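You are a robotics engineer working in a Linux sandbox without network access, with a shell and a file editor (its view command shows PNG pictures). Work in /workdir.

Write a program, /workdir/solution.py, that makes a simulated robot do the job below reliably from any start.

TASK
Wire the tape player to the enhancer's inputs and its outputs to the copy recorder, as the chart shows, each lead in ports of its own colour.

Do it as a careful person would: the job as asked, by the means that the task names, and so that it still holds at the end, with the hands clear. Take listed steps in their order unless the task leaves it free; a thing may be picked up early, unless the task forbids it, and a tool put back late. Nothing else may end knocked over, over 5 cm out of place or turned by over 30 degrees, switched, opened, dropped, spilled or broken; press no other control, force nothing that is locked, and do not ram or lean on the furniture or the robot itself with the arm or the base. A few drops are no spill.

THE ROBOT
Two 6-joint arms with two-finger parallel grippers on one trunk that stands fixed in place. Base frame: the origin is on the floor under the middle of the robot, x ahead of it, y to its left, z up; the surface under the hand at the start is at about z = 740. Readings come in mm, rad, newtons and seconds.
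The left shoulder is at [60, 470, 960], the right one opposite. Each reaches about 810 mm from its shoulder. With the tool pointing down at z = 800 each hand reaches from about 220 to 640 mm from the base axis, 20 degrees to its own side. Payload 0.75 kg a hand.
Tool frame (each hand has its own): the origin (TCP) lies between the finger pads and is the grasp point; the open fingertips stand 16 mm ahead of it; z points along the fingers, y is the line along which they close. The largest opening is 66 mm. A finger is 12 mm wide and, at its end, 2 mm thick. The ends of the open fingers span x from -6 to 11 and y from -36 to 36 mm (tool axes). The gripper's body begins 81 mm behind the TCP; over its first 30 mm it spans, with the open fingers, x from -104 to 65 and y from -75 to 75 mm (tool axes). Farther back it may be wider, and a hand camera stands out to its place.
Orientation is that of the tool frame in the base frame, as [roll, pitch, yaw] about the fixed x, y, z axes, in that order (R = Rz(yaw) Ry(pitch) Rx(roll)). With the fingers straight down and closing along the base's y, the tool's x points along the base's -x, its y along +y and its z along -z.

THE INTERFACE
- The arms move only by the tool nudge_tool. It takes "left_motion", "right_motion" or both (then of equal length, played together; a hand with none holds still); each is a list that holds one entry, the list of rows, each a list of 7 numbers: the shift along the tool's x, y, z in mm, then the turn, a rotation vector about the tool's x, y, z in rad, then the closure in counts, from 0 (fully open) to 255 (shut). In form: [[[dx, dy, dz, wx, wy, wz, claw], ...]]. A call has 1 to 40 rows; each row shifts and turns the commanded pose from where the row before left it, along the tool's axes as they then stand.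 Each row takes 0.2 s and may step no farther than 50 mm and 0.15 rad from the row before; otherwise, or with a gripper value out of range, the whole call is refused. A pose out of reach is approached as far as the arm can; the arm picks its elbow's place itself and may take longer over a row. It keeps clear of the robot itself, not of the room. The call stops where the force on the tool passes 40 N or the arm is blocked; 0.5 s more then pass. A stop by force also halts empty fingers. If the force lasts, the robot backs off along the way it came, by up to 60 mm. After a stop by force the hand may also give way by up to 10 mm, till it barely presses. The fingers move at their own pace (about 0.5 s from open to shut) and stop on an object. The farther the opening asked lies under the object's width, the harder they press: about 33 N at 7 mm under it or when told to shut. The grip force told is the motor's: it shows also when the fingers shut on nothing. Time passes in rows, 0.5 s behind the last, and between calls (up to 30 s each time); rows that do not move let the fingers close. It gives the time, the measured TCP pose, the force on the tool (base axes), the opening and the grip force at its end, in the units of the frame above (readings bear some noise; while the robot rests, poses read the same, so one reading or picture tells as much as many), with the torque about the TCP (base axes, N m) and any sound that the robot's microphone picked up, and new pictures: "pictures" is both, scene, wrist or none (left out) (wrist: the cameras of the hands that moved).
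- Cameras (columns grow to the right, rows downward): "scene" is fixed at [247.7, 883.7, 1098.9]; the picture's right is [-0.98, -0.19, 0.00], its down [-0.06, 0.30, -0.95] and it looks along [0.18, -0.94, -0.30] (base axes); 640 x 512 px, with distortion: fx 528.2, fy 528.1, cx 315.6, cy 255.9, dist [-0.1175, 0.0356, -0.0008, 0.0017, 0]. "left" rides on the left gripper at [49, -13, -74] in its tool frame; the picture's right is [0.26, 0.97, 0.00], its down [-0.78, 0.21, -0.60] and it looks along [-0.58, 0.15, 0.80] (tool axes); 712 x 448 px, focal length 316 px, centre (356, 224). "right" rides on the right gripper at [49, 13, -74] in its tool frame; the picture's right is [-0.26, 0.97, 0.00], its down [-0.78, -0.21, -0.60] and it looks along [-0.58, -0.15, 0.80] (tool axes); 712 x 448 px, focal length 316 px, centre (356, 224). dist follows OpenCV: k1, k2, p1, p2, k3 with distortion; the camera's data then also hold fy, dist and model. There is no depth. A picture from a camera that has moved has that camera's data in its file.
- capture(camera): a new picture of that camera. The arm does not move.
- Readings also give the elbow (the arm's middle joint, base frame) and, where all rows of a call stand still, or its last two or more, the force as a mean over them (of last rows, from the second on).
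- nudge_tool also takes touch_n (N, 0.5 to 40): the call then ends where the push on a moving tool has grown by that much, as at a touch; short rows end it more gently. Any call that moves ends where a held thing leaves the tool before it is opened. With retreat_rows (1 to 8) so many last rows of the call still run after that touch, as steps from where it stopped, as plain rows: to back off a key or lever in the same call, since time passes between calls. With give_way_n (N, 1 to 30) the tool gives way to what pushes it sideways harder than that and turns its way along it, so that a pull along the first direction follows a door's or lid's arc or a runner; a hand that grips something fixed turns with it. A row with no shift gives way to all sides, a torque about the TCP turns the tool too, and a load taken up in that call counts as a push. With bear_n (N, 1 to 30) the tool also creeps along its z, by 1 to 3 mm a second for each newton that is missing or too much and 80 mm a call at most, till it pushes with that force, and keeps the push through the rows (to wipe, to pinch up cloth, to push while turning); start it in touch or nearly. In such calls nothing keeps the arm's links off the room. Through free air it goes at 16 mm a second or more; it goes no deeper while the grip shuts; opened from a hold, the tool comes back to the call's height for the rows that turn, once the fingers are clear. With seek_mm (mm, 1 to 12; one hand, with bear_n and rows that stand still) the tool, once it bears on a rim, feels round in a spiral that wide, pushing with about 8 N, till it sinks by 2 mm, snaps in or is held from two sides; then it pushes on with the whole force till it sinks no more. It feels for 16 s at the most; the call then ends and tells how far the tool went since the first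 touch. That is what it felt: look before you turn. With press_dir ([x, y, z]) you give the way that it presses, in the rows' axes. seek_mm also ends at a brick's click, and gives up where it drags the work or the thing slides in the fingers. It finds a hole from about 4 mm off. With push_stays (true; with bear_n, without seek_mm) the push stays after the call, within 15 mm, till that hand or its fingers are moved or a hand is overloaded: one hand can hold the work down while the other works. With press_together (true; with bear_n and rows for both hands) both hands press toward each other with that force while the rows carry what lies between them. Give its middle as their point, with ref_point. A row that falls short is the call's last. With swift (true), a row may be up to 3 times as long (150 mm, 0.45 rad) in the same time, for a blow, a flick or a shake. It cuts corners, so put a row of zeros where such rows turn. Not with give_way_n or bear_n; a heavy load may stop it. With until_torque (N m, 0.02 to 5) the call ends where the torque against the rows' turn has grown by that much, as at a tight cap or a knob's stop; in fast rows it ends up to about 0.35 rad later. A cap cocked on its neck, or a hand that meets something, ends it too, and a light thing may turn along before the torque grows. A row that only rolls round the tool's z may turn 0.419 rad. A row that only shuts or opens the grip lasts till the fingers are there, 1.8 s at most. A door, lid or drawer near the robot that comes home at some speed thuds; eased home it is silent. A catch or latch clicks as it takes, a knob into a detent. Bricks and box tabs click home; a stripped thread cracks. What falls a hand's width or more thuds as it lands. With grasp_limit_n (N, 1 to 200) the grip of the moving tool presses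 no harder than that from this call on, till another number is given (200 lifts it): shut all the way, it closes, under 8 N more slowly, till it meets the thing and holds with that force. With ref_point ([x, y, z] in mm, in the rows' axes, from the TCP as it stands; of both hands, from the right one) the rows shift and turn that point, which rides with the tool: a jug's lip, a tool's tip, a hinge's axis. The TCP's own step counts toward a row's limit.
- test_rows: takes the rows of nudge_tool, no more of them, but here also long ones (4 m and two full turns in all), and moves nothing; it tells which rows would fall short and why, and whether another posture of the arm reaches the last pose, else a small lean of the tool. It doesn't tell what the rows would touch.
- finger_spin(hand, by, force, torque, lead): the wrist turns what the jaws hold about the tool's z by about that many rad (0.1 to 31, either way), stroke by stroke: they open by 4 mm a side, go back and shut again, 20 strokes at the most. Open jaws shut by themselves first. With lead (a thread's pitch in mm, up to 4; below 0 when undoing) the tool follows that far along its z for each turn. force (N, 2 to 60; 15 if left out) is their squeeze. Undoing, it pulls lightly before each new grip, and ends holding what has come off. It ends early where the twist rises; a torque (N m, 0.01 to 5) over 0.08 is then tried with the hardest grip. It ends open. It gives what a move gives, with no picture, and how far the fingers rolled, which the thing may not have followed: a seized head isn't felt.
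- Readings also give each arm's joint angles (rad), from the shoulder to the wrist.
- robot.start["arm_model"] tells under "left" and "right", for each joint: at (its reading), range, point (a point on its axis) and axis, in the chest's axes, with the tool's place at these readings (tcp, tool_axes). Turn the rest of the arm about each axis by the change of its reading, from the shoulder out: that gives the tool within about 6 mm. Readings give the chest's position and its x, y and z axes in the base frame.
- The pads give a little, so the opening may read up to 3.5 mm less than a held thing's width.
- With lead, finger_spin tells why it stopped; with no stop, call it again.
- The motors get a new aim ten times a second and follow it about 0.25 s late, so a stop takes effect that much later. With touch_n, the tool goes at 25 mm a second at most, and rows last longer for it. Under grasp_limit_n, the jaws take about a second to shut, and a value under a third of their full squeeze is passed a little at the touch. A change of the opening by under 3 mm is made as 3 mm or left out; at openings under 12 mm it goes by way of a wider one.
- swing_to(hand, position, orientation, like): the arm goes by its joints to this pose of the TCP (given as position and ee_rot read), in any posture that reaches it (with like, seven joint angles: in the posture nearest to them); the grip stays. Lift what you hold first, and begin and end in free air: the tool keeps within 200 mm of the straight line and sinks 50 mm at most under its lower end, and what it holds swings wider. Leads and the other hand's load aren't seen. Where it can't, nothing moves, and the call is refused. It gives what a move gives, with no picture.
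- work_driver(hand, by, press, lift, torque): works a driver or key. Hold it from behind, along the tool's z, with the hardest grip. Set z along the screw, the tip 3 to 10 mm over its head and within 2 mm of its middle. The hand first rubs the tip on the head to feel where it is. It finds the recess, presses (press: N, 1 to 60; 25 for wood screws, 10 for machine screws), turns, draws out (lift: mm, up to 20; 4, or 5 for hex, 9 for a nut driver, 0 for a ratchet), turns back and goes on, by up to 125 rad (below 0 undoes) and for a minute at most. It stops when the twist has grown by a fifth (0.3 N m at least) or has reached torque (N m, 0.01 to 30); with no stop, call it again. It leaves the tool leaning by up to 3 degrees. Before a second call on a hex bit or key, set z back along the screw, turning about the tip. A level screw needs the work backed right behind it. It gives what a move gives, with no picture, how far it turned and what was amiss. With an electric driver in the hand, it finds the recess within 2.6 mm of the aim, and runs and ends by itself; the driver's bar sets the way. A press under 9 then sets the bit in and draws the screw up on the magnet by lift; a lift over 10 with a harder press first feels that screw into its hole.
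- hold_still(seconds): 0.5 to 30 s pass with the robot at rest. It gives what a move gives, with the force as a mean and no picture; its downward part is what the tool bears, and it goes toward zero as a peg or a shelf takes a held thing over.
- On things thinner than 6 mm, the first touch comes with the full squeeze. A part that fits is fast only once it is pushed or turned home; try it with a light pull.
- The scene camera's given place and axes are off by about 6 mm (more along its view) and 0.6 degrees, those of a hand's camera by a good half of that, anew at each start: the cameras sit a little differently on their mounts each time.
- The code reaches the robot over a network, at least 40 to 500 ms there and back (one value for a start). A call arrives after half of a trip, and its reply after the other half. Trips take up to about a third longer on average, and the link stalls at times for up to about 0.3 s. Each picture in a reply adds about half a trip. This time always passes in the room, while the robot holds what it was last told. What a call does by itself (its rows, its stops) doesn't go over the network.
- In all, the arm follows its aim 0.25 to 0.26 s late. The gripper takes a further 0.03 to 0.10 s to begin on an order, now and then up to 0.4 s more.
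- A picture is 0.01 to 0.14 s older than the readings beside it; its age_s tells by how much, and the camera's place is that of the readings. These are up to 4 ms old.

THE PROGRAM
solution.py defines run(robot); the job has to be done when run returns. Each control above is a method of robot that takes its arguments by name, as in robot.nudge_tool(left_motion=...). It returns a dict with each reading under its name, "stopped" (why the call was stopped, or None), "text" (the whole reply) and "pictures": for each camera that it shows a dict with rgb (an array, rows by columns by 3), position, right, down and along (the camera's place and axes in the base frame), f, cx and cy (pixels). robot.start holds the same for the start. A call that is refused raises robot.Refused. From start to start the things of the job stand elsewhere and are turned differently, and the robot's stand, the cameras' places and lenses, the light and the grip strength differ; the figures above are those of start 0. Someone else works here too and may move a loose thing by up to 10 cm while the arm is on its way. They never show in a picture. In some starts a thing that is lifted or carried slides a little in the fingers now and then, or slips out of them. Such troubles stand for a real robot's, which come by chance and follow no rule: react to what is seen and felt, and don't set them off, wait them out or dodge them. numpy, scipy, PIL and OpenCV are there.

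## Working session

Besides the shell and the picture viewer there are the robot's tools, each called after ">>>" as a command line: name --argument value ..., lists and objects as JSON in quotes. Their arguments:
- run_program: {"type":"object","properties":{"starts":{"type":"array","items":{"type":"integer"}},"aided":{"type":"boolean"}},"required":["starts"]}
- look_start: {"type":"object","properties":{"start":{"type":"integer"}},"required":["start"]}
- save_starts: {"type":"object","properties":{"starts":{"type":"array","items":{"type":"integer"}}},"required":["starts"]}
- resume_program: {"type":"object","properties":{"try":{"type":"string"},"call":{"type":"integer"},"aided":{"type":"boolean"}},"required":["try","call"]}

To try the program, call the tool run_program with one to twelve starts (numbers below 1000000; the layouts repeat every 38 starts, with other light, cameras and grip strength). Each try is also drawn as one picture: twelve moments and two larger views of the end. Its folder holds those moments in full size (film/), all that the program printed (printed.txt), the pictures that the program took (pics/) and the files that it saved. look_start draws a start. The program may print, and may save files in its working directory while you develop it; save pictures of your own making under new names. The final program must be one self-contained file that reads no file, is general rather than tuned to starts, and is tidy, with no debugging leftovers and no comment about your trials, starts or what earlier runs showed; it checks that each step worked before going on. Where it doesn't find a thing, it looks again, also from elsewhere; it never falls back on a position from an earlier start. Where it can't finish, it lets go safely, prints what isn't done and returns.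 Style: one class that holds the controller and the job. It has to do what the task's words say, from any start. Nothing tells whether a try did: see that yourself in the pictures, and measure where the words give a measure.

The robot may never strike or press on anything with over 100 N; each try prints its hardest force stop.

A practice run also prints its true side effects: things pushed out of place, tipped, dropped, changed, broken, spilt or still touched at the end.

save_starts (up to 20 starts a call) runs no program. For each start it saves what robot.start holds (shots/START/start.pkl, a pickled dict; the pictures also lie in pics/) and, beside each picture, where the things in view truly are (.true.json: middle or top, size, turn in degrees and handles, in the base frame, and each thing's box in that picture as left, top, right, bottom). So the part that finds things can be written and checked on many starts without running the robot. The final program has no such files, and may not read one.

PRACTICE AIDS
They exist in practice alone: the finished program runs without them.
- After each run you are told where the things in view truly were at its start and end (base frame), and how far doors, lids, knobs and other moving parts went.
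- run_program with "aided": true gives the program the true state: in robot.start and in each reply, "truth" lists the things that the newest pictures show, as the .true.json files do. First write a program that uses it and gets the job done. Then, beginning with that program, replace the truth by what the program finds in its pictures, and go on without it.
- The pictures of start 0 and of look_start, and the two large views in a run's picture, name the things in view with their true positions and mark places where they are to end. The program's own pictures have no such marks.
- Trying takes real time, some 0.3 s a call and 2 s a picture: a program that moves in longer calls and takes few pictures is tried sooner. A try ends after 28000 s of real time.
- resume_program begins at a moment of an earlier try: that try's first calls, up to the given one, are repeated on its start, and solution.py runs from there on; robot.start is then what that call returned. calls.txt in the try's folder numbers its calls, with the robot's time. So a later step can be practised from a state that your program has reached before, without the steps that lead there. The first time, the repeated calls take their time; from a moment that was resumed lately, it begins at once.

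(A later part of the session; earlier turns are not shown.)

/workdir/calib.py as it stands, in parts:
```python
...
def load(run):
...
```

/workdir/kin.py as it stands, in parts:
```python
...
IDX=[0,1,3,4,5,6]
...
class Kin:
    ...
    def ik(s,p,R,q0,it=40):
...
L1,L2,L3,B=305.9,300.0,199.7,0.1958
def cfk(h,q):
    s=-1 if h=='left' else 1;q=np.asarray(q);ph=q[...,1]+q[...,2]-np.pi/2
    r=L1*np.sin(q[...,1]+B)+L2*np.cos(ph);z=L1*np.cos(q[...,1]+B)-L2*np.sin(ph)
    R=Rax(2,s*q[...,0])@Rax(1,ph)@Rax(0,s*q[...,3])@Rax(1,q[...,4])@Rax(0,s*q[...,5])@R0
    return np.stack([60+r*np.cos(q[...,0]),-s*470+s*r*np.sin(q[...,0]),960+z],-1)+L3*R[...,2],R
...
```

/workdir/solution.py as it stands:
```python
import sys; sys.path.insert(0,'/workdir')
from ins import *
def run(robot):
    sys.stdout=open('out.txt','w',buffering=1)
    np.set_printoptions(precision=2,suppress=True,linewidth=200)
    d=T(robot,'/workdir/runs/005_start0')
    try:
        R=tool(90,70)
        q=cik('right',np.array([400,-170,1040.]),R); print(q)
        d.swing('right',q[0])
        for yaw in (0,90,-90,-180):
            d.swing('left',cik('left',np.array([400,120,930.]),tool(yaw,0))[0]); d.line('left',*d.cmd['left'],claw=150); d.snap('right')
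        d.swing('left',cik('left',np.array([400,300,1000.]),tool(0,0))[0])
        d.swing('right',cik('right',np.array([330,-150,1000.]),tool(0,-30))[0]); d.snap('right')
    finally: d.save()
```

View /workdir/v/a.png

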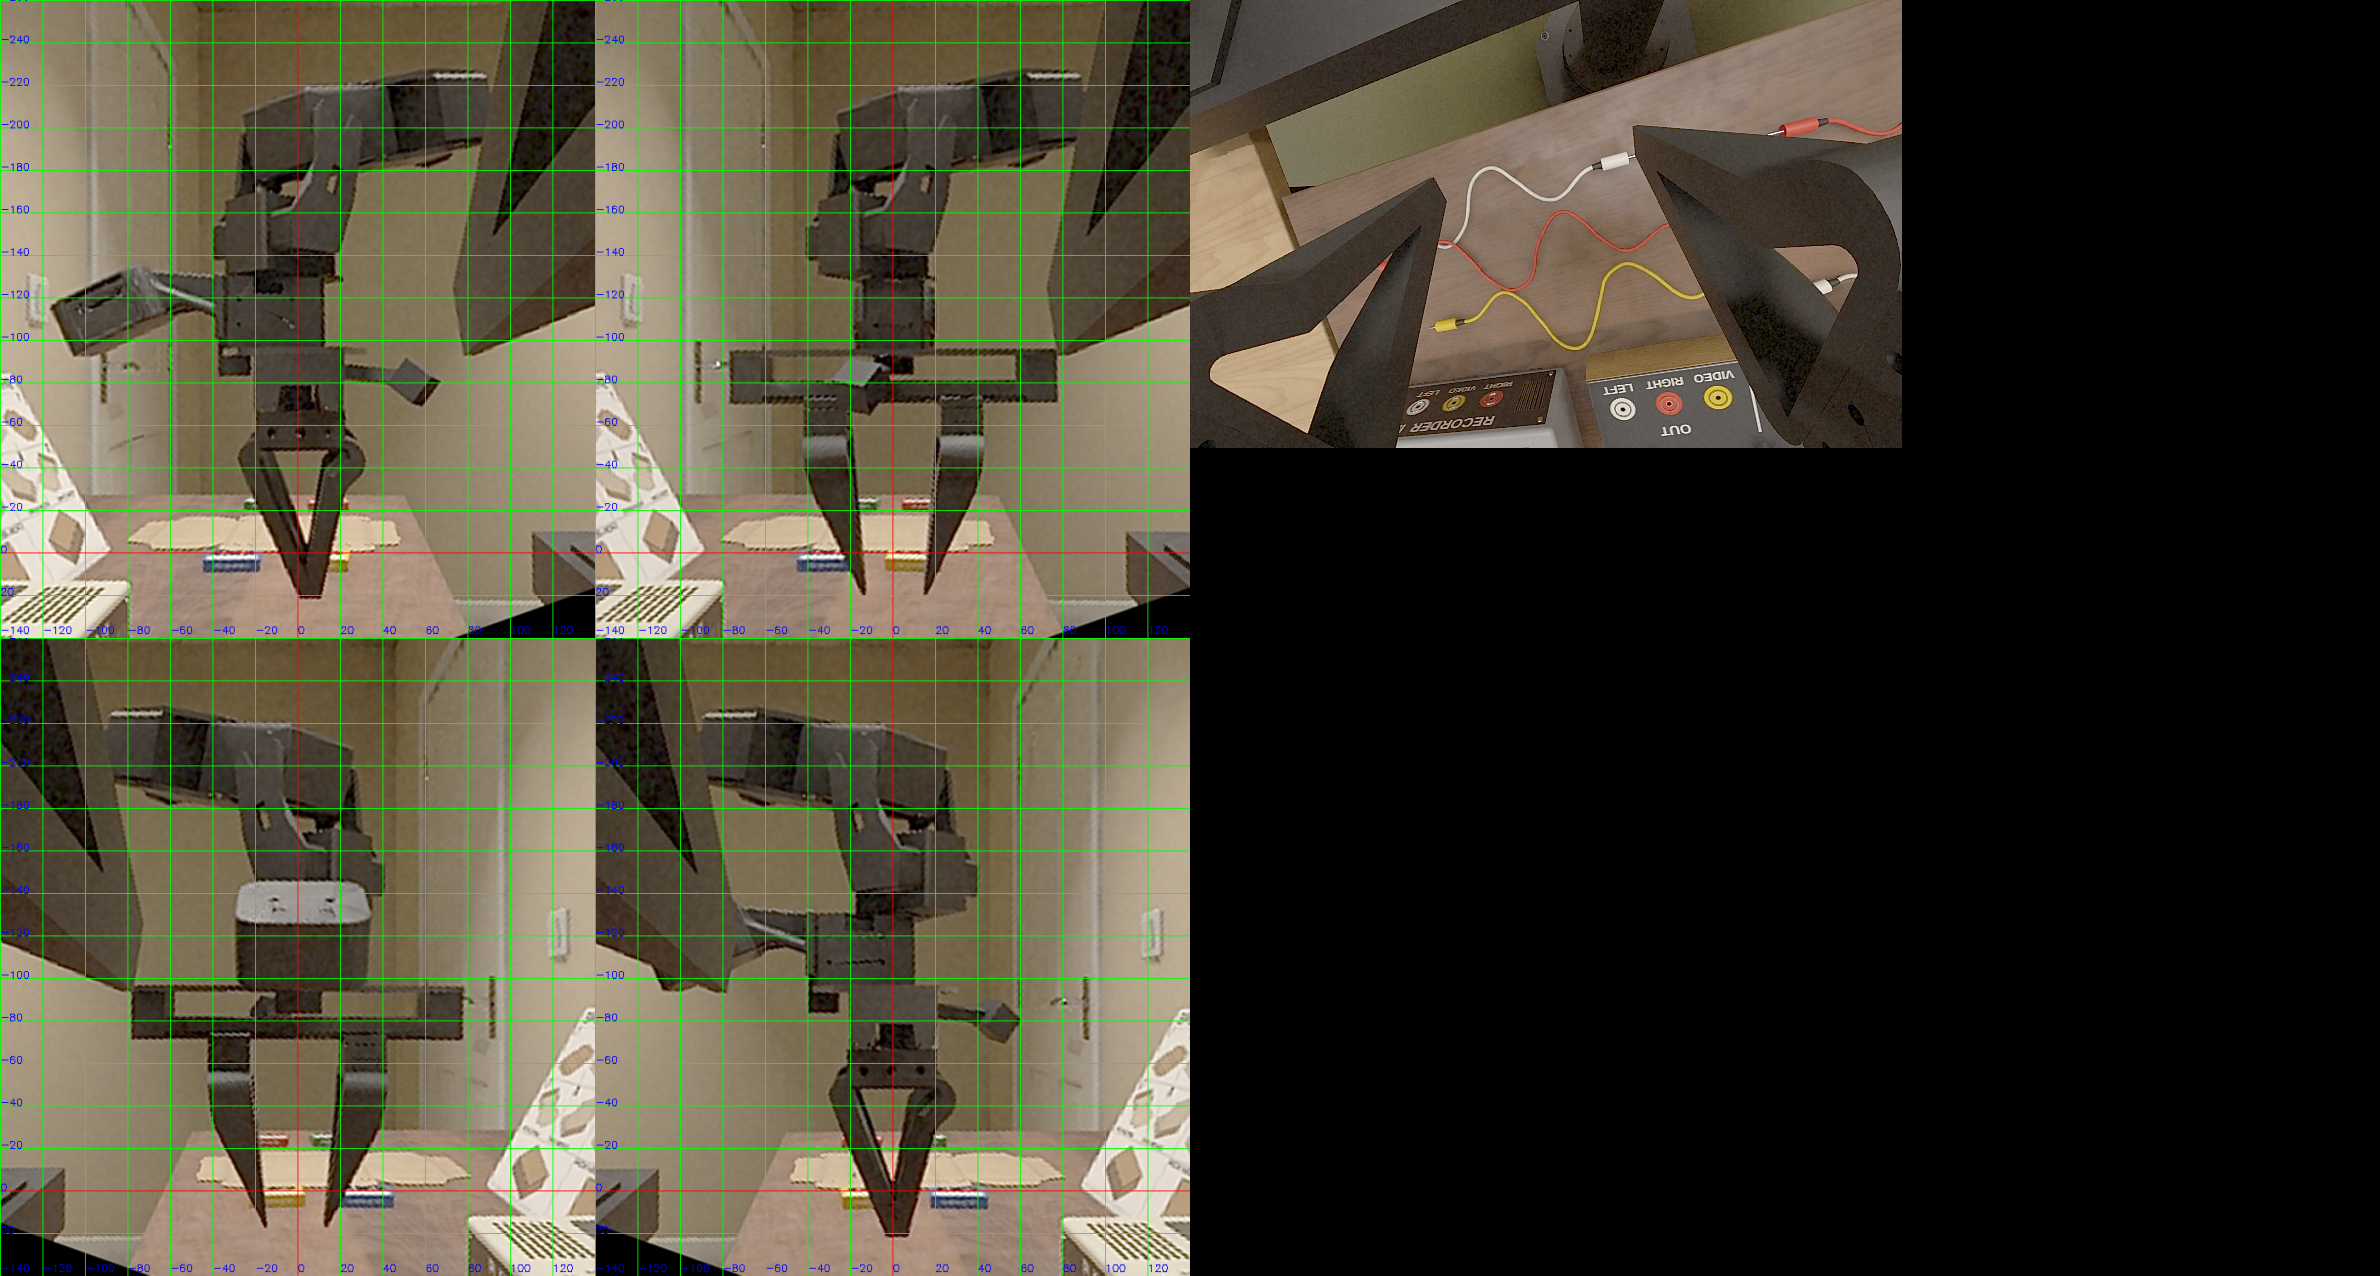

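```bash
cd /workdir
cat > t.py <<'E'
from dev import *
np.set_printoptions(precision=2,suppress=True,linewidth=200)
for run in ('005_start0','005_start4'):
  s,L=pickle.load(open(f'runs/{run}/log.pkl','rb'))
  for h in ('left','right'):
    K=Kin(s,h);Q=[];C=[];prev=None;D=[]
    for l in L:
        if l['h']!=h or h+'_joint angles' not in l['r']: continue
        q=np.array(l['r'][h+'_joint angles'])[IDX]; qc=K.ik(*l['cmd'],q)[0]
        if prev is not None and np.abs(q-qc).max()<0.08: Q.append(q);C.append(qc);D.append(qc-prev)
        prev=qc
    Q,C,D=map(np.array,(Q,C,D)); lag=np.degrees(Q-C)
    p,R=cfk(h,Q); w=p-110*R[...,2]; sg=1 if h=='left' else -1
    er=np.c_[np.cos(Q[:,0]),-sg*np.sin(Q[:,0])]; r=((w[:,:2]-[60,sg*470])*er).sum(1)/500; re=L1*np.sin(Q[:,1]+B)/500
    print(run,h,len(Q))
    for j in range(6):
        m=np.abs(D[:,j])>0.05; d=np.sign(D[:,j]); ph=Q[:,1]+Q[:,2]-np.pi/2
        g={0:r*0,1:r,2:r-re,3:np.cos(ph)*np.sin(Q[:,3])*np.sin(Q[:,4]),4:np.cos(ph)*np.cos(Q[:,3])*np.cos(Q[:,4])-np.sin(ph)*np.sin(Q[:,4]),5:R[:,2,1]}[j]
        A=np.c_[np.ones(len(Q)),g,d,d*g*(j in(1,2))][m]; x=np.linalg.lstsq(A,lag[m,j],rcond=None)[0]
        print('  ',j,m.sum(),x,'res',np.std(lag[m,j]-A@x).round(2),'g range',g.min().round(2),g.max().round(2))
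E
python3 t.py
```

```text
005_start0 left 35
   0 31 [-0.08  0.   -0.15  0.  ] res 0.17 g range 0.0 0.0
   1 34 [-1.21  1.82 -0.48 -0.21] res 0.24 g range 0.51 1.13
   2 33 [-0.24  0.13 -0.31 -0.12] res 0.51 g range 0.5 0.62
   3 28 [ 0.07 -0.16 -0.14  0.  ] res 0.34 g range -0.34 0.34
   4 32 [ 0.29  0.15 -0.11  0.  ] res 0.35 g range -0.32 0.36
   5 33 [-0.13  6.89 -0.38  0.  ] res 0.26 g range -0.02 0.02
005_start0 right 35
   0 31 [-0.07  0.   -0.07  0.  ] res 0.27 g range 0.0 0.0
   1 31 [-0.73  1.   -0.78  0.12] res 0.27 g range 0.61 1.1
   2 33 [-0.81  1.53 -0.05 -0.45] res 0.43 g range 0.49 0.65
   3 32 [ 0.43  1.17 -0.28  0.  ] res 0.37 g range -0.37 0.42
   4 33 [ 0.03  0.1  -0.08  0.  ] res 0.35 g range -0.31 0.44
   5 34 [ -0.27 -17.19  -0.36   0.  ] res 0.36 g range -0.02 0.03
005_start4 left 35
   0 28 [ 0.02  0.   -0.15  0.  ] res 0.19 g range 0.0 0.0
   1 33 [-1.01  1.53 -0.39 -0.39] res 0.18 g range 0.59 1.13
   2 33 [-3.04  5.58 -0.64  0.5 ] res 0.33 g range 0.49 0.61
   3 24 [-0.17 -0.36 -0.19  0.  ] res 0.26 g range -0.26 0.29
   4 32 [-0.09 -0.09 -0.19  0.  ] res 0.29 g range -0.4 0.37
   5 35 [-0.03  2.37 -0.38  0.  ] res 0.26 g range -0.02 0.01
005_start4 right 35
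   0 28 [-0.06  0.   -0.17  0.  ] res 0.29 g range 0.0 0.0
   1 28 [-0.6   1.   -0.57 -0.27] res 0.28 g range 0.61 1.15
   2 34 [-2.25  4.15  1.69 -3.78] res 0.34 g range 0.48 0.63
   3 27 [ 0.67  1.2  -0.3   0.  ] res 0.3 g range -0.42 0.36
   4 30 [ 0.04 -0.94 -0.13  0.  ] res 0.24 g range -0.32 0.26
   5 35 [-0.28 -8.33 -0.42  0.  ] res 0.31 g range -0.02 0.03
```

```bash
cd /workdir; mkdir -p old; cp solution.py old/exp.py; cat > job.py <<'E'
"""Wires the tape player to the enhancer's inputs and the enhancer's outputs to the copy recorder."""
import cv2
import numpy as np
from scipy.spatial.transform import Rotation

HANDS = {'left': 1, 'right': -1}
COLOURS = ('red', 'yellow', 'white')
UP = np.array([0., 0., 1.])

UPPER_ARM, FOREARM, HAND_LENGTH, UPPER_ARM_BEND = 305.9, 300.0, 199.7, 0.1958
SHOULDER = np.array([60., 470., 960.])
JOINTS = [0, 1, 3, 4, 5, 6]
FLANGE = np.array([[0., 0., 1.], [0., 1., 0.], [-1., 0., 0.]])
PARKED = np.array([0.0, -0.2, 1.7, 0.0, 1.6, 0.0])

TABLE = 740.0
PORT_HEIGHT = 788.0
DISC = 24.5


def unit(v):
    return v / np.maximum(np.linalg.norm(v, axis=-1, keepdims=True), 1e-9)


def turn(axis, angle):
    """Rotation matrices about a coordinate axis."""
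    angle = np.asarray(angle, float)
    m = np.zeros(angle.shape + (3, 3))
    j, k = (axis + 1) % 3, (axis + 2) % 3
    m[..., axis, axis] = 1
    m[..., j, j] = m[..., k, k] = np.cos(angle)
    m[..., k, j] = np.sin(angle)
    m[..., j, k] = -np.sin(angle)
    return m


def spin(vector):
    return Rotation.from_rotvec(vector).as_matrix()


def attitude(heading, lean, roll=0.0):
    """Tool axes with the fingers down, leaning toward a heading and rolled about it (degrees)."""
    heading, lean, roll = np.radians([heading, lean, roll])
    return turn(2, heading) @ turn(0, roll) @ turn(1, -lean) @ np.diag([-1., 1., -1.])


def forward(hand, q):
    """Place and axes of the tool at the joint angles q."""
    side, q = HANDS[hand], np.asarray(q)
    pitch = q[..., 1] + q[..., 2] - np.pi / 2
    out = UPPER_ARM * np.sin(q[..., 1] + UPPER_ARM_BEND) + FOREARM * np.cos(pitch)
    up = UPPER_ARM * np.cos(q[..., 1] + UPPER_ARM_BEND) - FOREARM * np.sin(pitch)
    axes = (turn(2, -side * q[..., 0]) @ turn(1, pitch) @ turn(0, -side * q[..., 3])
            @ turn(1, q[..., 4]) @ turn(0, -side * q[..., 5]) @ FLANGE)
    wrist = np.stack([out * np.cos(q[..., 0]), -side * out * np.sin(q[..., 0]), up], -1)
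    return SHOULDER * [1, side, 1] + wrist + HAND_LENGTH * axes[..., 2], axes


def inverse(hand, place, axes):
    """Joint angles for a pose of the tool, elbow up and wrist bent down; None if out of reach."""
    side = HANDS[hand]
    wrist = place - HAND_LENGTH * axes[:, 2] - SHOULDER * [1, side, 1]
    span = np.linalg.norm(wrist)
    if not 150 < span < UPPER_ARM + FOREARM - 4:
        return None
    azimuth = np.arctan2(wrist[1], wrist[0])
    rise = np.arcsin(wrist[2] / span)
    shoulder = np.pi / 2 - rise - UPPER_ARM_BEND - np.arccos(
        (UPPER_ARM ** 2 + span ** 2 - FOREARM ** 2) / (2 * UPPER_ARM * span))
    pitch = np.arccos((FOREARM ** 2 + span ** 2 - UPPER_ARM ** 2) / (2 * FOREARM * span)) - rise
    m = (turn(2, azimuth) @ turn(1, pitch)).T @ axes @ FLANGE.T
    return np.array([-side * azimuth, shoulder, pitch + np.pi / 2 - shoulder,
                     -side * np.arctan2(m[1, 0], -m[2, 0]), np.arccos(np.clip(m[0, 0], -1, 1)),
                     -side * np.arctan2(m[0, 1], m[0, 2])])


def sample(image, pixels):
    """The image's values at fractional pixels."""
    grid = np.asarray(pixels, np.float32).reshape(-1, pixels.shape[-2], 2)
    values = cv2.remap(image, grid, None, cv2.INTER_LINEAR, borderMode=cv2.BORDER_REPLICATE)
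    return values.reshape(pixels.shape[:-1] + image.shape[2:])


def find_discs(rgb):
    """The ports' coloured discs in a picture, as (colour, middle, longer diameter)."""
    image = rgb.astype(np.float32)
    red = cv2.GaussianBlur(image[..., 0], (0, 0), 0.6)
    angles = np.linspace(0, 2 * np.pi, 40, endpoint=False)
    circle = np.c_[np.cos(angles), np.sin(angles)]
    discs = []
    for level in (45, 60, 80, 105, 135, 170, 210):
        contours, tree = cv2.findContours((red > level).astype(np.uint8), cv2.RETR_CCOMP, cv2.CHAIN_APPROX_NONE)
        for contour, node in zip(contours, tree[0] if contours else []):
            if node[3] >= 0 or not 24 < len(contour) < 420:
                continue
            middle, size, tilt = cv2.fitEllipse(contour)
            middle, size = np.array(middle), np.array(size)
            if not (size.min() > max(6, 0.33 * size.max()) and 11 < size.max() < 130):
                continue
            shape = turn(2, np.radians(tilt))[:2, :2] * (size / 2 + 0.5)
            radii = np.linalg.norm((contour[:, 0] - middle) @ np.linalg.inv(shape).T, axis=1)
            if radii.std() * np.sqrt(size.prod()) / 2 > 0.45 + 0.006 * size.max():
                continue
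            if any(np.linalg.norm(other[1] - middle) < size.min() / 2 for other in discs):
                continue
            rim = circle @ shape.T
            hole, inner, outer, around = (sample(image, middle + np.multiply.outer(k, rim)).reshape(-1, 3)
                                          for k in ([0, 0.08, 0.16], [0.44], [0.84], [1.3]))
            r, g, b = np.median(np.vstack([inner, outer]), 0)
            if (r < 1.5 * np.percentile(around[:, 0], 75) or np.percentile(inner[:, 0], 25) < 0.55 * r
                    or hole[:, 0].min() > 0.85 * r):
                continue
            steps = np.linspace(0.8, 1.25, 19)
            fall = np.clip(-np.diff(sample(red, middle + steps[:, None] * rim[:, None])), 0, None) ** 2 + 1e-6
            edge = fall @ (steps[1:] + steps[:-1]) / 2 / fall.sum(1)
            middle, size, _ = cv2.fitEllipse((middle + edge[:, None] * rim).astype(np.float32))
            colour = 'red' if g < 0.45 * r else 'yellow' if b < 0.45 * g else 'white'
            discs.append((colour, np.array(middle), max(size)))
    return discs


class Job:
    def __init__(self, robot):
        self.robot = robot
        self.state = robot.start
        self.aim = {hand: None for hand in HANDS}
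        self.claw = {hand: 0 for hand in HANDS}
        self.error = {hand: np.zeros(12) for hand in HANDS}
        self.limits, self.given_mount, self.views = {}, {}, []
        for hand in HANDS:
            self.limits[hand] = np.array(robot.start['arm_model'][hand]['range'])[JOINTS]
            picture = robot.start['pictures'][hand]
            axes = Rotation.from_euler('xyz', robot.start[hand + '_ee_rot']).as_matrix()
            self.given_mount[hand] = (axes.T @ (np.array(picture['position']) - robot.start[hand + '_position']),
                                      axes.T @ np.array([picture['right'], picture['down'], picture['along']]).T)
            self.keep(hand, picture)

    def reading(self, hand):
        return np.array(self.state[hand + '_joint angles'])[JOINTS]

    def joints(self, hand):
        return self.reading(hand) + self.error[hand][:6]

    def mount(self, hand, error=None):
        error = self.error[hand] if error is None else error
        place, axes = self.given_mount[hand]
        return place + error[6:9], spin(error[9:]) @ axes

    def keep(self, hand, picture):
        view = dict(hand=hand, reading=self.reading(hand), rgb=picture['rgb'], f=picture['f'],
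                    centre=np.array([picture['cx'], picture['cy']]), discs=find_discs(picture['rgb']))
        self.views.append(view)
        return view

    def look(self, hand):
        return self.keep(hand, self.robot.capture(camera=hand)['pictures'][hand])

    def camera(self, view):
        hand = view['hand']
        place, axes = forward(hand, view['reading'] + self.error[hand][:6])
        offset, turned = self.mount(hand)
        return place + axes @ offset, axes @ turned

    def solve(self, hand, place, axes):
        q = inverse(hand, place, axes)
        if q is None or q[4] < 0.3:
            return None
        low, high = self.limits[hand].T
        reading = q - self.error[hand][:6]
        return q if np.all((reading > low + 0.06) & (reading < high - 0.06)) else None

    def viewpoint(self, hand, target, distance, axes, above=0.42):
        offset, turned = self.mount(hand)
        return self.solve(hand, target - axes @ (offset + distance * turned @ unit(np.array([0, -above, 1]))), axes)

    def swing(self, hand, q):
        aim = q - self.error[hand][:6] - self.sag(q)
        place, axes = forward(hand, aim)
        self.state = self.robot.swing_to(hand=hand, position=place.tolist(), like=np.insert(aim, 2, 0).tolist(),
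                                         orientation=Rotation.from_matrix(axes).as_euler('xyz').tolist())
        self.aim[hand] = aim

    def sag(self, q):
        return np.radians([0, 1.2, 0.6, 0, 0, 0])

    def play(self, hand, aims, **options):
        places, axes = forward(hand, np.vstack([self.aim[hand], aims]))
        back = axes[:-1].transpose(0, 2, 1)
        rows = np.c_[np.einsum('nij,nj->ni', back, np.diff(places, axis=0)),
                     Rotation.from_matrix(back @ axes[1:]).as_rotvec()]
        rows = [row + [self.claw[hand]] for row in rows.tolist()]
        for first in range(0, len(rows), 40):
            self.state = self.robot.nudge_tool(**{hand + '_motion': [rows[first:first + 40]]}, **options)
        self.aim[hand] = aims[-1]

    def move(self, hand, q):
        start, goal = self.aim[hand], q - self.error[hand][:6] - self.sag(q)
        for count in range(2, 200):
            s = np.linspace(0, 1, count + 1)
            aims = start + (s - 0.6 * np.sin(2 * np.pi * s) / (2 * np.pi))[:, None] * (goal - start)
            places, axes = forward(hand, aims)
            if (np.linalg.norm(np.diff(places, axis=0), axis=1).max() < 45
                    and Rotation.from_matrix(axes[:-1].transpose(0, 2, 1) @ axes[1:]).magnitude().max() < 0.14):
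                break
        self.play(hand, aims[1:])
E
cat > harness.py <<'E'


class Spy:
    def __init__(s, robot):
        s.rb = robot; s.start = robot.start; s.Refused = robot.Refused; s.log = []; s.job = None
    def __getattr__(s, name):
        def call(**kw):
            r = getattr(s.rb, name)(**kw)
            s.log.append(dict(name=name, kw=kw, r=r))
            return r
        return call
    def save(s):
        import pickle
        pickle.dump((s.start, s.log), open('log.pkl', 'wb'))
E
cat > exp.py <<'E'

def run(robot):
    import sys
    sys.stdout=open('out.txt','w',buffering=1)
    np.set_printoptions(precision=2,suppress=True,linewidth=200)
    spy=Spy(robot); j=Job(spy)
    try:
        for hand in HANDS: j.swing(hand,PARKED)
        for hand,s in HANDS.items():
            def go(t,d,hd,lean,roll=0,above=0.42):
                q=j.viewpoint(hand,np.array(t,float)*[1,s,1],d,attitude(hd*s,lean,roll*s),above)
                print(hand,t,d,hd,lean,q, None if q is None else forward(hand,q)[0])
                if q is None: return
                j.move(hand,q); v=j.look(hand); print('   ',np.degrees(j.reading(hand)-j.aim[hand]),len(v['discs']),j.state['stopped'])
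                return v
            go((280,260,740),380,15,-8)
            go((400,260,740),380,15,0)
            go((520,170,760),360,10,10)
            go((500,290,788),260,15,25)
            go((530,40,788),280,-10,22)
            pts=[]
            for v in j.views:
                if v['hand']!=hand: continue
                o,C=j.camera(v)
                for col,u,size in v['discs']:
                    ray=np.r_[(u-v['centre'])/v['f'],1]; X=o+C@ray*v['f']*DISC/size*(1+ray[:2]@ray[:2])**.25
                    if abs(X[2]-788)<50: pts.append(X*[1,s,1])
            pts=np.array(pts); print(pts[np.argsort(-pts[:,1])].round(0).T)
            top=np.percentile(pts[:,1],92); deck=np.median(pts[pts[:,1]>top-120],0); deck[2]=788
            enh=deck+[20,-230,0]; print(deck)
            for hd,lean,d,roll in ((0,22,170,0),(40,30,190,0),(-45,15,190,0)): go(deck,d,hd,lean,roll)
            for hd,lean,d,roll in ((-80,20,230,0),(-20,25,190,0),(-130,-10,230,0),(-200,-55,190,0),(-170,-60,200,0)): go(enh,d,hd,lean,roll,0.3)
            j.swing(hand,PARKED)
    finally: spy.save()
E
cat > t.py <<'E'
from job import *
import pickle
class Rb: start=pickle.load(open('shots/0/start.pkl','rb'))
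j=Job(Rb); np.set_printoptions(precision=2,suppress=True,linewidth=200)
def go(t,d,hd,lean,roll=0,above=0.42):
    q=j.viewpoint('left',np.array(t,float),d,attitude(hd,lean,roll),above)
    print(t,d,hd,lean,q, None if q is None else forward('left',q)[0])
go((280,260,740),380,15,-8);go((400,260,740),380,15,0);go((520,170,760),360,10,10);go((500,290,788),260,15,25);go((530,40,788),280,-10,22)
for deck in ([549,259,788],[440,330,788],[560,180,788]):
    deck=np.array(deck);enh=deck+[20,-230,0]
    for hd,lean,d,roll in ((0,22,170,0),(40,30,190,0),(-45,15,190,0)): go(deck,d,hd,lean,roll)
    for hd,lean,d,roll in ((-80,20,230,0),(-20,25,190,0),(-130,-10,230,0),(-200,-55,190,0),(-170,-60,200,0)): go(enh,d,hd,lean,roll,0.3)
E
python3 t.py
```

```text
(280, 260, 740) 380 15 -8 [ 0.7  -0.09  1.76  0.11  1.55  0.96] [ 284.24  249.25 1037.42]
(400, 260, 740) 380 15 0 [ 0.65  0.08  1.56 -0.    1.5   0.91] [ 364.24  238.54 1034.7 ]
(520, 170, 760) 360 10 10 [ 0.76  0.43  1.1  -0.14  1.51  0.94] [ 440.32  145.55 1024.96]
(500, 290, 788) 260 15 25 [ 0.69  0.09  1.92 -0.45  0.92  1.19] [417.62 263.71 944.38]
(530, 40, 788) 280 -10 22 [ 0.92  0.57  1.11 -0.28  1.19  0.82] [440.78  50.34 964.94]
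[549 259 788] 170 0 22 [ 0.49  0.43  1.65 -0.27  0.74  0.67] [523.04 260.48 875.54]
[549 259 788] 190 40 30 [ 0.69  0.56  1.43 -0.58  1.12  1.64] [509.3  226.   885.56]
[549 259 788] 190 -45 15 [ 0.35  0.46  1.51  0.14  0.94 -0.51] [531.77 276.58 895.59]
[569  29 788] 230 -80 20 [ 0.56  0.85  0.78  0.27  1.29 -0.88] [547.96 101.13 911.93]
[569  29 788] 190 -20 25 [ 0.81  0.79  1.03 -0.24  0.95  0.57] [513.52  44.21 876.48]
[569  29 788] 230 -130 -10 None None
[569  29 788] 190 -200 -55 [ 0.89  0.63  1.64 -1.6   0.44 -1.2 ] [498.08  59.8  859.83]
[569  29 788] 200 -170 -60 [ 1.09  0.92  1.12 -1.19  1.1  -1.28] [479.77  18.91 860.39]
[440 330 788] 170 0 22 [ 0.46  0.08  2.2  -0.33  0.54  0.71] [414.04 331.48 875.54]
[440 330 788] 190 40 30 [ 0.73  0.2   2.03 -0.66  0.94  1.83] [400.3  297.   885.56]
[440 330 788] 190 -45 15 [ 0.26  0.09  2.06  0.19  0.77 -0.65] [422.77 347.58 895.59]
[460 100 788] 230 -80 20 [ 0.56  0.35  1.64  0.32  0.94 -1.  ] [438.96 172.13 911.93]
[460 100 788] 190 -20 25 [ 0.89  0.38  1.75 -0.36  0.66  0.79] [404.52 115.21 876.48]
[460 100 788] 230 -130 -10 [ 0.81  0.71  0.93 -0.17  1.52 -1.45] [455.47 107.34 932.67]
[460 100 788] 190 -200 -55 [ 1.02  0.36  2.17 -1.94  0.58 -0.71] [389.08 130.8  859.83]
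[460 100 788] 200 -170 -60 [ 1.24  0.61  1.74 -1.28  1.11 -0.9 ] [370.77  89.91 860.39]
[560 180 788] 170 0 22 [ 0.63  0.59  1.38 -0.29  0.88  0.78] [534.04 181.48 875.54]
[560 180 788] 190 40 30 [ 0.79  0.78  1.03 -0.54  1.32  1.62] [520.3  147.   885.56]
[560 180 788] 190 -45 15 [ 0.49  0.6   1.27  0.09  1.03 -0.34] [542.77 197.58 895.59]
[580 -50 788] 230 -80 20 None None
[580 -50 788] 190 -20 25 None None
[580 -50 788] 230 -130 -10 None None
[580 -50 788] 190 -200 -55 [ 0.97  0.83  1.24 -1.21  0.54 -1.6 ] [509.08 -19.2  859.83]
[580 -50 788] 200 -170 -60 None None
```

```bash
cd /workdir; sed -i 's/((0,22,170,0),(40,30,190,0),(-45,15,190,0))/((0,25,200,0),(40,30,210,0),(-45,15,200,0))/' exp.py; cat job.py harness.py exp.py > solution.py
```

```text
(no output)
```

>>> run_program --starts '[1,2,3,5,7,13]' --aided true

```text
start 1: the program ran to its end; ended at 85 s after 54 calls; force stops 0; side effects: none; picture: runs/013_start1/film.png
truly, at the start (base frame, mm): red lead middle [335.0, 204.0, 744.0]; red plug middle [324.0, 377.0, 746.0], turned 169.0 degrees; red plug middle [334.0, 29.0, 746.0], turned 134.0 degrees; yellow lead middle [406.0, 146.0, 743.0]; yellow plug middle [379.0, 315.0, 747.0], turned -171.0 degrees; yellow plug middle [421.0, -30.0, 746.0], turned 176.0 degrees; white lead middle [474.0, 170.0, 742.0]; white plug middle [459.0, 343.0, 746.0], turned 161.0 degrees; white plug middle [472.0, -5.0, 746.0], turned 173.0 degrees; white lead middle [347.0, -313.0, 742.0]; white plug middle [335.0, -138.0, 746.0], turned 13.0 degrees; white plug middle [346.0, -486.0, 746.0], turned 14.0 degrees; red lead middle [400.0, -315.0, 742.0]; red plug middle [376.0, -142.0, 746.0], turned 18.0 degrees; red plug middle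 [412.0, -489.0, 746.0], turned 18.0 degrees; yellow lead middle [487.0, -335.0, 742.0]
truly, at the end (base frame, mm): red lead middle [335.0, 204.0, 744.0]; red plug middle [324.0, 377.0, 746.0], turned 169.0 degrees; red plug middle [334.0, 29.0, 746.0], turned 134.0 degrees; yellow lead middle [406.0, 146.0, 743.0]; yellow plug middle [379.0, 315.0, 747.0], turned -171.0 degrees; yellow plug middle [421.0, -30.0, 746.0], turned 176.0 degrees; white lead middle [474.0, 170.0, 742.0]; white plug middle [459.0, 343.0, 746.0], turned 161.0 degrees; white plug middle [472.0, -5.0, 746.0], turned 173.0 degrees; white lead middle [347.0, -313.0, 742.0]; white plug middle [335.0, -138.0, 746.0], turned 13.0 degrees; white plug middle [346.0, -486.0, 746.0], turned 14.0 degrees; red lead middle [400.0, -315.0, 742.0]; red plug middle [376.0, -142.0, 746.0], turned 18.0 degrees; red plug middle [412.0, -489.0, 746.0], turned 18.0 degrees; yellow lead middle [487.0, -335.0, 742.0]

start 2: the program ran to its end; ended at 86 s after 54 calls; force stops 0; side effects: none; picture: runs/013_start2/film.png
truly, at the start (base frame, mm): red lead middle [286.0, 350.0, 742.0]; red plug middle [276.0, 523.0, 746.0], turned 168.0 degrees; red plug middle [282.0, 175.0, 746.0], turned 169.0 degrees; yellow lead middle [408.0, 286.0, 744.0]; yellow plug middle [357.0, 451.0, 746.0], turned -167.0 degrees; yellow plug middle [443.0, 114.0, 746.0], turned 178.0 degrees; white lead middle [470.0, 356.0, 743.0]; white plug middle [464.0, 528.0, 746.0], turned 158.0 degrees; white plug middle [459.0, 180.0, 746.0], turned 172.0 degrees; white lead middle [302.0, -145.0, 742.0]; white plug middle [286.0, 29.0, 746.0], turned 15.0 degrees; white plug middle [303.0, -319.0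, 746.0], turned 15.0 degrees; red lead middle [342.0, -89.0, 745.0]; red plug middle [239.0, 74.0, 746.0], turned 27.0 degrees; red plug middle [351.0, -256.0, 746.0], turned 21.0 degrees; yellow lead middle [372.0, -95.0, 742.0]
truly, at the end (base frame, mm): red lead middle [286.0, 350.0, 742.0]; red plug middle [276.0, 523.0, 746.0], turned 168.0 degrees; red plug middle [282.0, 175.0, 746.0], turned 169.0 degrees; yellow lead middle [408.0, 286.0, 744.0]; yellow plug middle [357.0, 451.0, 746.0], turned -167.0 degrees; yellow plug middle [443.0, 114.0, 746.0], turned 178.0 degrees; white lead middle [470.0, 356.0, 743.0]; white plug middle [464.0, 528.0, 746.0], turned 158.0 degrees; white plug middle [459.0, 180.0, 746.0], turned 172.0 degrees; white lead middle [302.0, -145.0, 742.0]; white plug middle [286.0, 29.0, 746.0], turned 15.0 degrees; white plug middle [303.0, -319.0, 746.0], turned 15.0 degrees; red lead middle [342.0, -89.0, 745.0]; red plug middle [239.0, 74.0, 746.0], turned 27.0 degrees; red plug middle [351.0, -256.0, 746.0], turned 21.0 degrees; yellow lead middle [372.0, -95.0, 742.0]

start 3: the program ran to its end; ended at 93 s after 50 calls; force stops 0; side effects: none; picture: runs/013_start3/film.png
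truly, at the start (base frame, mm): red lead middle [301.0, 164.0, 742.0]; red plug middle [294.0, 337.0, 746.0], turned 167.0 degrees; red plug middle [293.0, -11.0, 746.0], turned 168.0 degrees; yellow lead middle [407.0, 105.0, 742.0]; yellow plug middle [409.0, 278.0, 746.0], turned 161.0 degrees; yellow plug middle [389.0, -69.0, 746.0], turned 166.0 degrees; white lead middle [490.0, 145.0, 742.0]; white plug middle [497.0, 326.0, 746.0], turned 154.0 degrees; white plug middle [467.0, -21.0, 746.0], turned 169.0 degrees; white lead middle [355.0, -269.0, 744.0]; white plug middle [357.0, -93.0, 746.0], turned 168.0 degrees; white plug middle [324.0, -437.0, 746.0], turned 169.0 degrees; red lead middle [350.0, -267.0, 743.0]; red plug middle [314.0, -87.0, 746.0], turned 19.0 degrees; red plug middle [404.0, -440.0, 746.0], turned 36.0 degrees; yellow lead middle [428.0, -302.0, 742.0]
truly, at the end (base frame, mm): red lead middle [301.0, 164.0, 742.0]; red plug middle [294.0, 337.0, 746.0], turned 167.0 degrees; red plug middle [293.0, -11.0, 746.0], turned 168.0 degrees; yellow lead middle [407.0, 105.0, 742.0]; yellow plug middle [409.0, 278.0, 746.0], turned 161.0 degrees; yellow plug middle [389.0, -69.0, 746.0], turned 166.0 degrees; white lead middle [490.0, 145.0, 742.0]; white plug middle [497.0, 326.0, 746.0], turned 154.0 degrees; white plug middle [467.0, -21.0, 746.0], turned 169.0 degrees; white lead middle [355.0, -269.0, 744.0]; white plug middle [357.0, -93.0, 746.0], turned 168.0 degrees; white plug middle [324.0, -437.0, 746.0], turned 169.0 degrees; red lead middle [350.0, -267.0, 743.0]; red plug middle [314.0, -87.0, 746.0], turned 19.0 degrees; red plug middle [404.0, -440.0, 746.0], turned 36.0 degrees; yellow lead middle [428.0, -302.0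, 742.0]

start 5: the program ran to its end; ended at 87 s after 56 calls; force stops 0; side effects: none; picture: runs/013_start5/film.png
truly, at the start (base frame, mm): red lead middle [237.0, 218.0, 742.0]; red plug middle [260.0, 45.0, 746.0], turned 175.0 degrees; yellow lead middle [246.0, 187.0, 743.0]; yellow plug middle [296.0, 351.0, 746.0], turned 152.0 degrees; white lead middle [344.0, 275.0, 742.0]; white plug middle [302.0, 443.0, 746.0], turned 172.0 degrees; white plug middle [369.0, 101.0, 746.0], turned -178.0 degrees; white lead middle [224.0, -207.0, 742.0]; white plug middle [232.0, -32.0, 746.0], turned 9.0 degrees; white plug middle [204.0, -379.0, 746.0], turned 8.0 degrees; red lead middle [304.0, -141.0, 742.0]; red plug middle [319.0, 33.0, 746.0], turned 6.0 degrees; red plug middle [275.0, -313.0, 746.0], turned 2.0 degrees; yellow lead middle [389.0, -206.0, 742.0]; yellow plug middle [363.0, -33.0, 746.0], turned 21.0 degrees; yellow plug middle [404.0, -378.0, 746.0], turned 16.0 degrees
truly, at the end (base frame, mm): red lead middle [237.0, 218.0, 742.0]; red plug middle [260.0, 45.0, 746.0], turned 175.0 degrees; yellow lead middle [246.0, 187.0, 743.0]; yellow plug middle [296.0, 351.0, 746.0], turned 152.0 degrees; white lead middle [344.0, 275.0, 742.0]; white plug middle [302.0, 443.0, 746.0], turned 172.0 degrees; white plug middle [369.0, 101.0, 746.0], turned -178.0 degrees; white lead middle [224.0, -207.0, 742.0]; white plug middle [232.0, -32.0, 746.0], turned 9.0 degrees; white plug middle [204.0, -379.0, 746.0], turned 8.0 degrees; red lead middle [304.0, -141.0, 742.0]; red plug middle [319.0, 33.0, 746.0], turned 6.0 degrees; red plug middle [275.0, -313.0, 746.0], turned 2.0 degrees; yellow lead middle [389.0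, -206.0, 742.0]; yellow plug middle [363.0, -33.0, 746.0], turned 21.0 degrees; yellow plug middle [404.0, -378.0, 746.0], turned 16.0 degrees

start 7: the program ran to its end; ended at 97 s after 54 calls; force stops 0; side effects: none; picture: runs/013_start7/film.png
truly, at the start (base frame, mm): red lead middle [341.0, 278.0, 747.0]; red plug middle [392.0, 445.0, 746.0], turned 144.0 degrees; red plug middle [269.0, 119.0, 747.0], turned -156.0 degrees; yellow lead middle [325.0, 168.0, 742.0]; yellow plug middle [354.0, 338.0, 746.0], turned 77.0 degrees; yellow plug middle [281.0, -2.0, 746.0], turned 157.0 degrees; white lead middle [386.0, 151.0, 742.0]; white plug middle [389.0, 324.0, 746.0], turned 145.0 degrees; white plug middle [366.0, -23.0, 746.0], turned 167.0 degrees; white lead middle [270.0, -257.0, 742.0]; white plug middle [269.0, -82.0, 746.0], turned 9.0 degrees; white plug middle [257.0, -430.0, 746.0], turned 10.0 degrees; red lead middle [458.0, -201.0, 743.0]; red plug middle [447.0, -25.0, 746.0], turned 12.0 degrees; red plug middle [457.0, -378.0, 747.0], turned -134.0 degrees; yellow lead middle [442.0, -283.0, 743.0]
truly, at the end (base frame, mm): red lead middle [341.0, 278.0, 747.0]; red plug middle [392.0, 445.0, 746.0], turned 144.0 degrees; red plug middle [269.0, 119.0, 747.0], turned -156.0 degrees; yellow lead middle [325.0, 168.0, 742.0]; yellow plug middle [354.0, 338.0, 746.0], turned 77.0 degrees; yellow plug middle [281.0, -2.0, 746.0], turned 157.0 degrees; white lead middle [386.0, 151.0, 742.0]; white plug middle [389.0, 324.0, 746.0], turned 145.0 degrees; white plug middle [366.0, -23.0, 746.0], turned 167.0 degrees; white lead middle [270.0, -257.0, 742.0]; white plug middle [269.0, -82.0, 746.0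], turned 9.0 degrees; white plug middle [257.0, -430.0, 746.0], turned 10.0 degrees; red lead middle [458.0, -201.0, 743.0]; red plug middle [447.0, -25.0, 746.0], turned 12.0 degrees; red plug middle [457.0, -378.0, 747.0], turned -134.0 degrees; yellow lead middle [442.0, -283.0, 743.0]

start 13: the program ran to its end; ended at 95 s after 54 calls; force stops 0; side effects: none; picture: runs/013_start13/film.png
truly, at the start (base frame, mm): red lead middle [267.0, 151.0, 742.0]; red plug middle [261.0, 324.0, 746.0], turned 166.0 degrees; red plug middle [259.0, -24.0, 746.0], turned 168.0 degrees; yellow lead middle [313.0, 121.0, 743.0]; yellow plug middle [300.0, 292.0, 746.0], turned 138.0 degrees; yellow plug middle [309.0, -56.0, 746.0], turned 171.0 degrees; white lead middle [355.0, 182.0, 743.0]; white plug middle [336.0, 353.0, 746.0], turned 160.0 degrees; white plug middle [354.0, 6.0, 746.0], turned 175.0 degrees; white lead middle [245.0, -355.0, 743.0]; white plug middle [253.0, -526.0, 746.0], turned 16.0 degrees; red lead middle [276.0, -281.0, 743.0]; red plug middle [245.0, -111.0, 746.0], turned 17.0 degrees; red plug middle [281.0, -451.0, 747.0], turned -15.0 degrees; yellow lead middle [347.0, -315.0, 742.0]; yellow plug middle [354.0, -140.0, 746.0], turned 11.0 degrees
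truly, at the end (base frame, mm): red lead middle [267.0, 151.0, 742.0]; red plug middle [261.0, 324.0, 746.0], turned 166.0 degrees; yellow lead middle [313.0, 121.0, 743.0]; yellow plug middle [300.0, 292.0, 746.0], turned 138.0 degrees; white lead middle [355.0, 182.0, 743.0]; white plug middle [336.0, 353.0, 746.0], turned 160.0 degrees; white plug middle [354.0, 6.0, 746.0], turned 175.0 degrees; white lead middle [245.0, -355.0, 743.0]; white plug middle [253.0, -526.0, 746.0], turned 16.0 degrees; red lead middle [276.0, -281.0, 743.0]; red plug middle [281.0, -451.0, 747.0], turned -15.0 degrees; yellow lead middle [347.0, -315.0, 742.0]; yellow plug middle [354.0, -140.0, 746.0], turned 11.0 degrees; yellow plug middle [328.0, -487.0, 746.0], turned 6.0 degrees; copy recorder middle [543.0, -402.0, 792.0], turned -96.0 degrees; tape player middle [558.0, 210.0, 792.0], turned -90.0 degrees
```

```bash
cd /workdir; ls runs | tail -6; cat runs/013_start1/out.txt | head -50
```

```text
013_start1
013_start13
013_start2
013_start3
013_start5
013_start7
left (280, 260, 740) 380 15 -8 [ 0.7  -0.09  1.76  0.11  1.55  0.95] [ 285.76  250.4  1037.01]
    [-0.18  0.09  0.14 -0.13  0.13 -0.19] 2 None
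left (400, 260, 740) 380 15 0 [ 0.65  0.08  1.56 -0.    1.5   0.91] [ 365.8   239.69 1034.55]
    [0.2  0.3  0.72 0.4  0.75 0.33] 5 None
left (520, 170, 760) 360 10 10 [ 0.76  0.43  1.09 -0.14  1.51  0.93] [ 441.96  146.53 1025.1 ]
    [-0.36  0.23  1.4   0.35 -0.03 -0.38] 7 None
left (500, 290, 788) 260 15 25 [ 0.69  0.09  1.92 -0.45  0.92  1.18] [419.03 264.64 944.91]
    [ 0.28  1.91 -0.29  0.4   0.33 -0.36] 3 None
left (530, 40, 788) 280 -10 22 [ 0.92  0.57  1.1  -0.28  1.2   0.81] [442.5   50.61 965.4 ]
    [-0.34  0.48  0.92  0.34  0.08  0.02] 9 None
[[ 512.  541.  538.  531.  531.  531.  534.  545.  541.  530.  531.  531.  539.  525.  544.  537.  532.  536.  543.  563.  541.  545.  563.  546.  561.  554.  562.  564.  564.]
 [ 646.  247.  246.  242.  242.  239.  239.  203.  200.  198.  198.  195.  195.  157.  155.  154.  149.   28.   23.   10.  -11.  -14.  -33.  -49.  -71. -100. -122. -158. -191.]
 [ 827.  787.  786.  792.  795.  796.  793.  785.  785.  794.  798.  799.  790.  802.  789.  798.  800.  820.  821.  789.  821.  826.  795.  832.  804.  832.  810.  814.  819.]]
[532.38 200.44 788.  ]
left [532.38 200.44 788.  ] 200 0 25 [ 0.67  0.38  1.66 -0.38  0.78  0.9 ] [484.81 200.51 897.98]
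    [ 0.65  1.83  0.06  0.06  0.24 -0.12] 5 None
left [532.38 200.44 788.  ] 210 40 30 [ 0.82  0.64  1.25 -0.55  1.28  1.69] [483.82 159.   900.67]
    [-0.28  0.5   0.92  0.23 -0.29 -0.37] 3 None
left [532.38 200.44 788.  ] 200 -45 15 [ 0.47  0.46  1.47  0.1   0.97 -0.36] [512.81 220.11 904.57]
    [ 0.37  1.91  0.01 -0.21  0.33  0.62] 4 None
left [552.38 -29.56 788.  ] 230 -80 20 [ 0.67  1.03  0.43  0.23  1.43 -0.73] [532.1   41.07 912.32]
    [-0.29  1.17  0.   -0.21  0.48  0.41] 3 None
left [552.38 -29.56 788.  ] 190 -20 25 [ 0.9   0.97  0.68 -0.25  1.13  0.62] [498.48 -14.48 876.97]
    [-0.36  2.69 -0.26  0.43  0.27 -0.75] 4 None
left [552.38 -29.56 788.  ] 230 -130 -10 None None
left [552.38 -29.56 788.  ] 190 -200 -55 [ 1.    0.73  1.44 -1.37  0.53 -1.39] [480.61   1.09 858.4 ]
    [-0.23  2.34 -0.09  0.08  0.18  0.65] 6 None
left [552.38 -29.56 788.  ] 200 -170 -60 [ 1.16  1.14  0.68 -1.09  1.25 -1.46] [462.6 -40.2 858.9]
    [-0.16  0.5   1.37 -0.14 -0.4   0.8 ] 7 None
right (280, 260, 740) 380 15 -8 [ 0.7  -0.09  1.76  0.11  1.55  0.95] [ 285.86 -250.52 1036.24]
    [-0.21  0.31  0.01 -0.08  0.1  -0.55] 4 None
right (400, 260, 740) 380 15 0 [0.64 0.08 1.56 0.   1.5  0.91] [ 366.   -239.84 1033.8 ]
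    [0.47 0.05 1.18 0.11 0.25 0.25] 6 None
right (520, 170, 760) 360 10 10 [ 0.76  0.43  1.09 -0.14  1.51  0.93] [ 442.28 -146.74 1024.41]
    [-0.2   0.61  0.89  0.41  0.1  -0.18] 9 None
right (500, 290, 788) 260 15 25 [ 0.68  0.09  1.92 -0.45  0.91  1.18] [ 419.38 -265.22  944.32]
    [ 0.28  1.53 -0.2   0.42  0.42 -0.08] 9 None
right (530, 40, 788) 280 -10 22 [ 0.92  0.57  1.1  -0.28  1.19  0.81] [443.02 -50.93 964.79]
    [ 0.01  0.16  1.71 -0.13 -0.27  0.46] 8 None
[[ 534.  518.  525.  521.  536.  522.  525.  528.  536.  521.  522.  528.  592.  588.  591.  608.  594.  577.  582.  576.  587.  577.  566.  578.  584.  579.  546.  565.  568.  578.  556.  560.
   575.  547.  548.  563.  549.  552.]
 [ 447.  440.  438.  436.  400.  397.  393.  392.  351.  351.  345.  342.  231.  227.  226.  226.  220.  209.  185.  181.  175.  170.  147.  138.  131.  130.  103.   81.   75.   72.   49.   35.
    27.   13.   -0.  -16. -161. -212.]
 [ 770.  788.  771.  785.  774.  789.  786.  773.  781.  796.  798.  782.  794.  785.  796.  784.  786.  793.  804.  794.  791.  791.  816.  790.  791.  786.  831.  798.  807.  782.  823.  816.
   783.  832.  830.  793.  799.  796.]]
[525.05 394.78 788.  ]
right [525.05 394.78 788.  ] 200 0 25 [ 0.22  0.12  2.06 -0.18  0.54  0.35] [ 477.94 -395.51  897.39]
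    [ 0.53  1.8  -0.33 -0.11  0.46  0.36] 6 None
right [525.05 394.78 788.  ] 210 40 30 [ 0.49  0.25  1.89 -0.64  0.89  1.57] [ 476.48 -354.15  900.12]
    [-0.23  0.31  0.83  0.3   0.09 -0.18] 3 None
```

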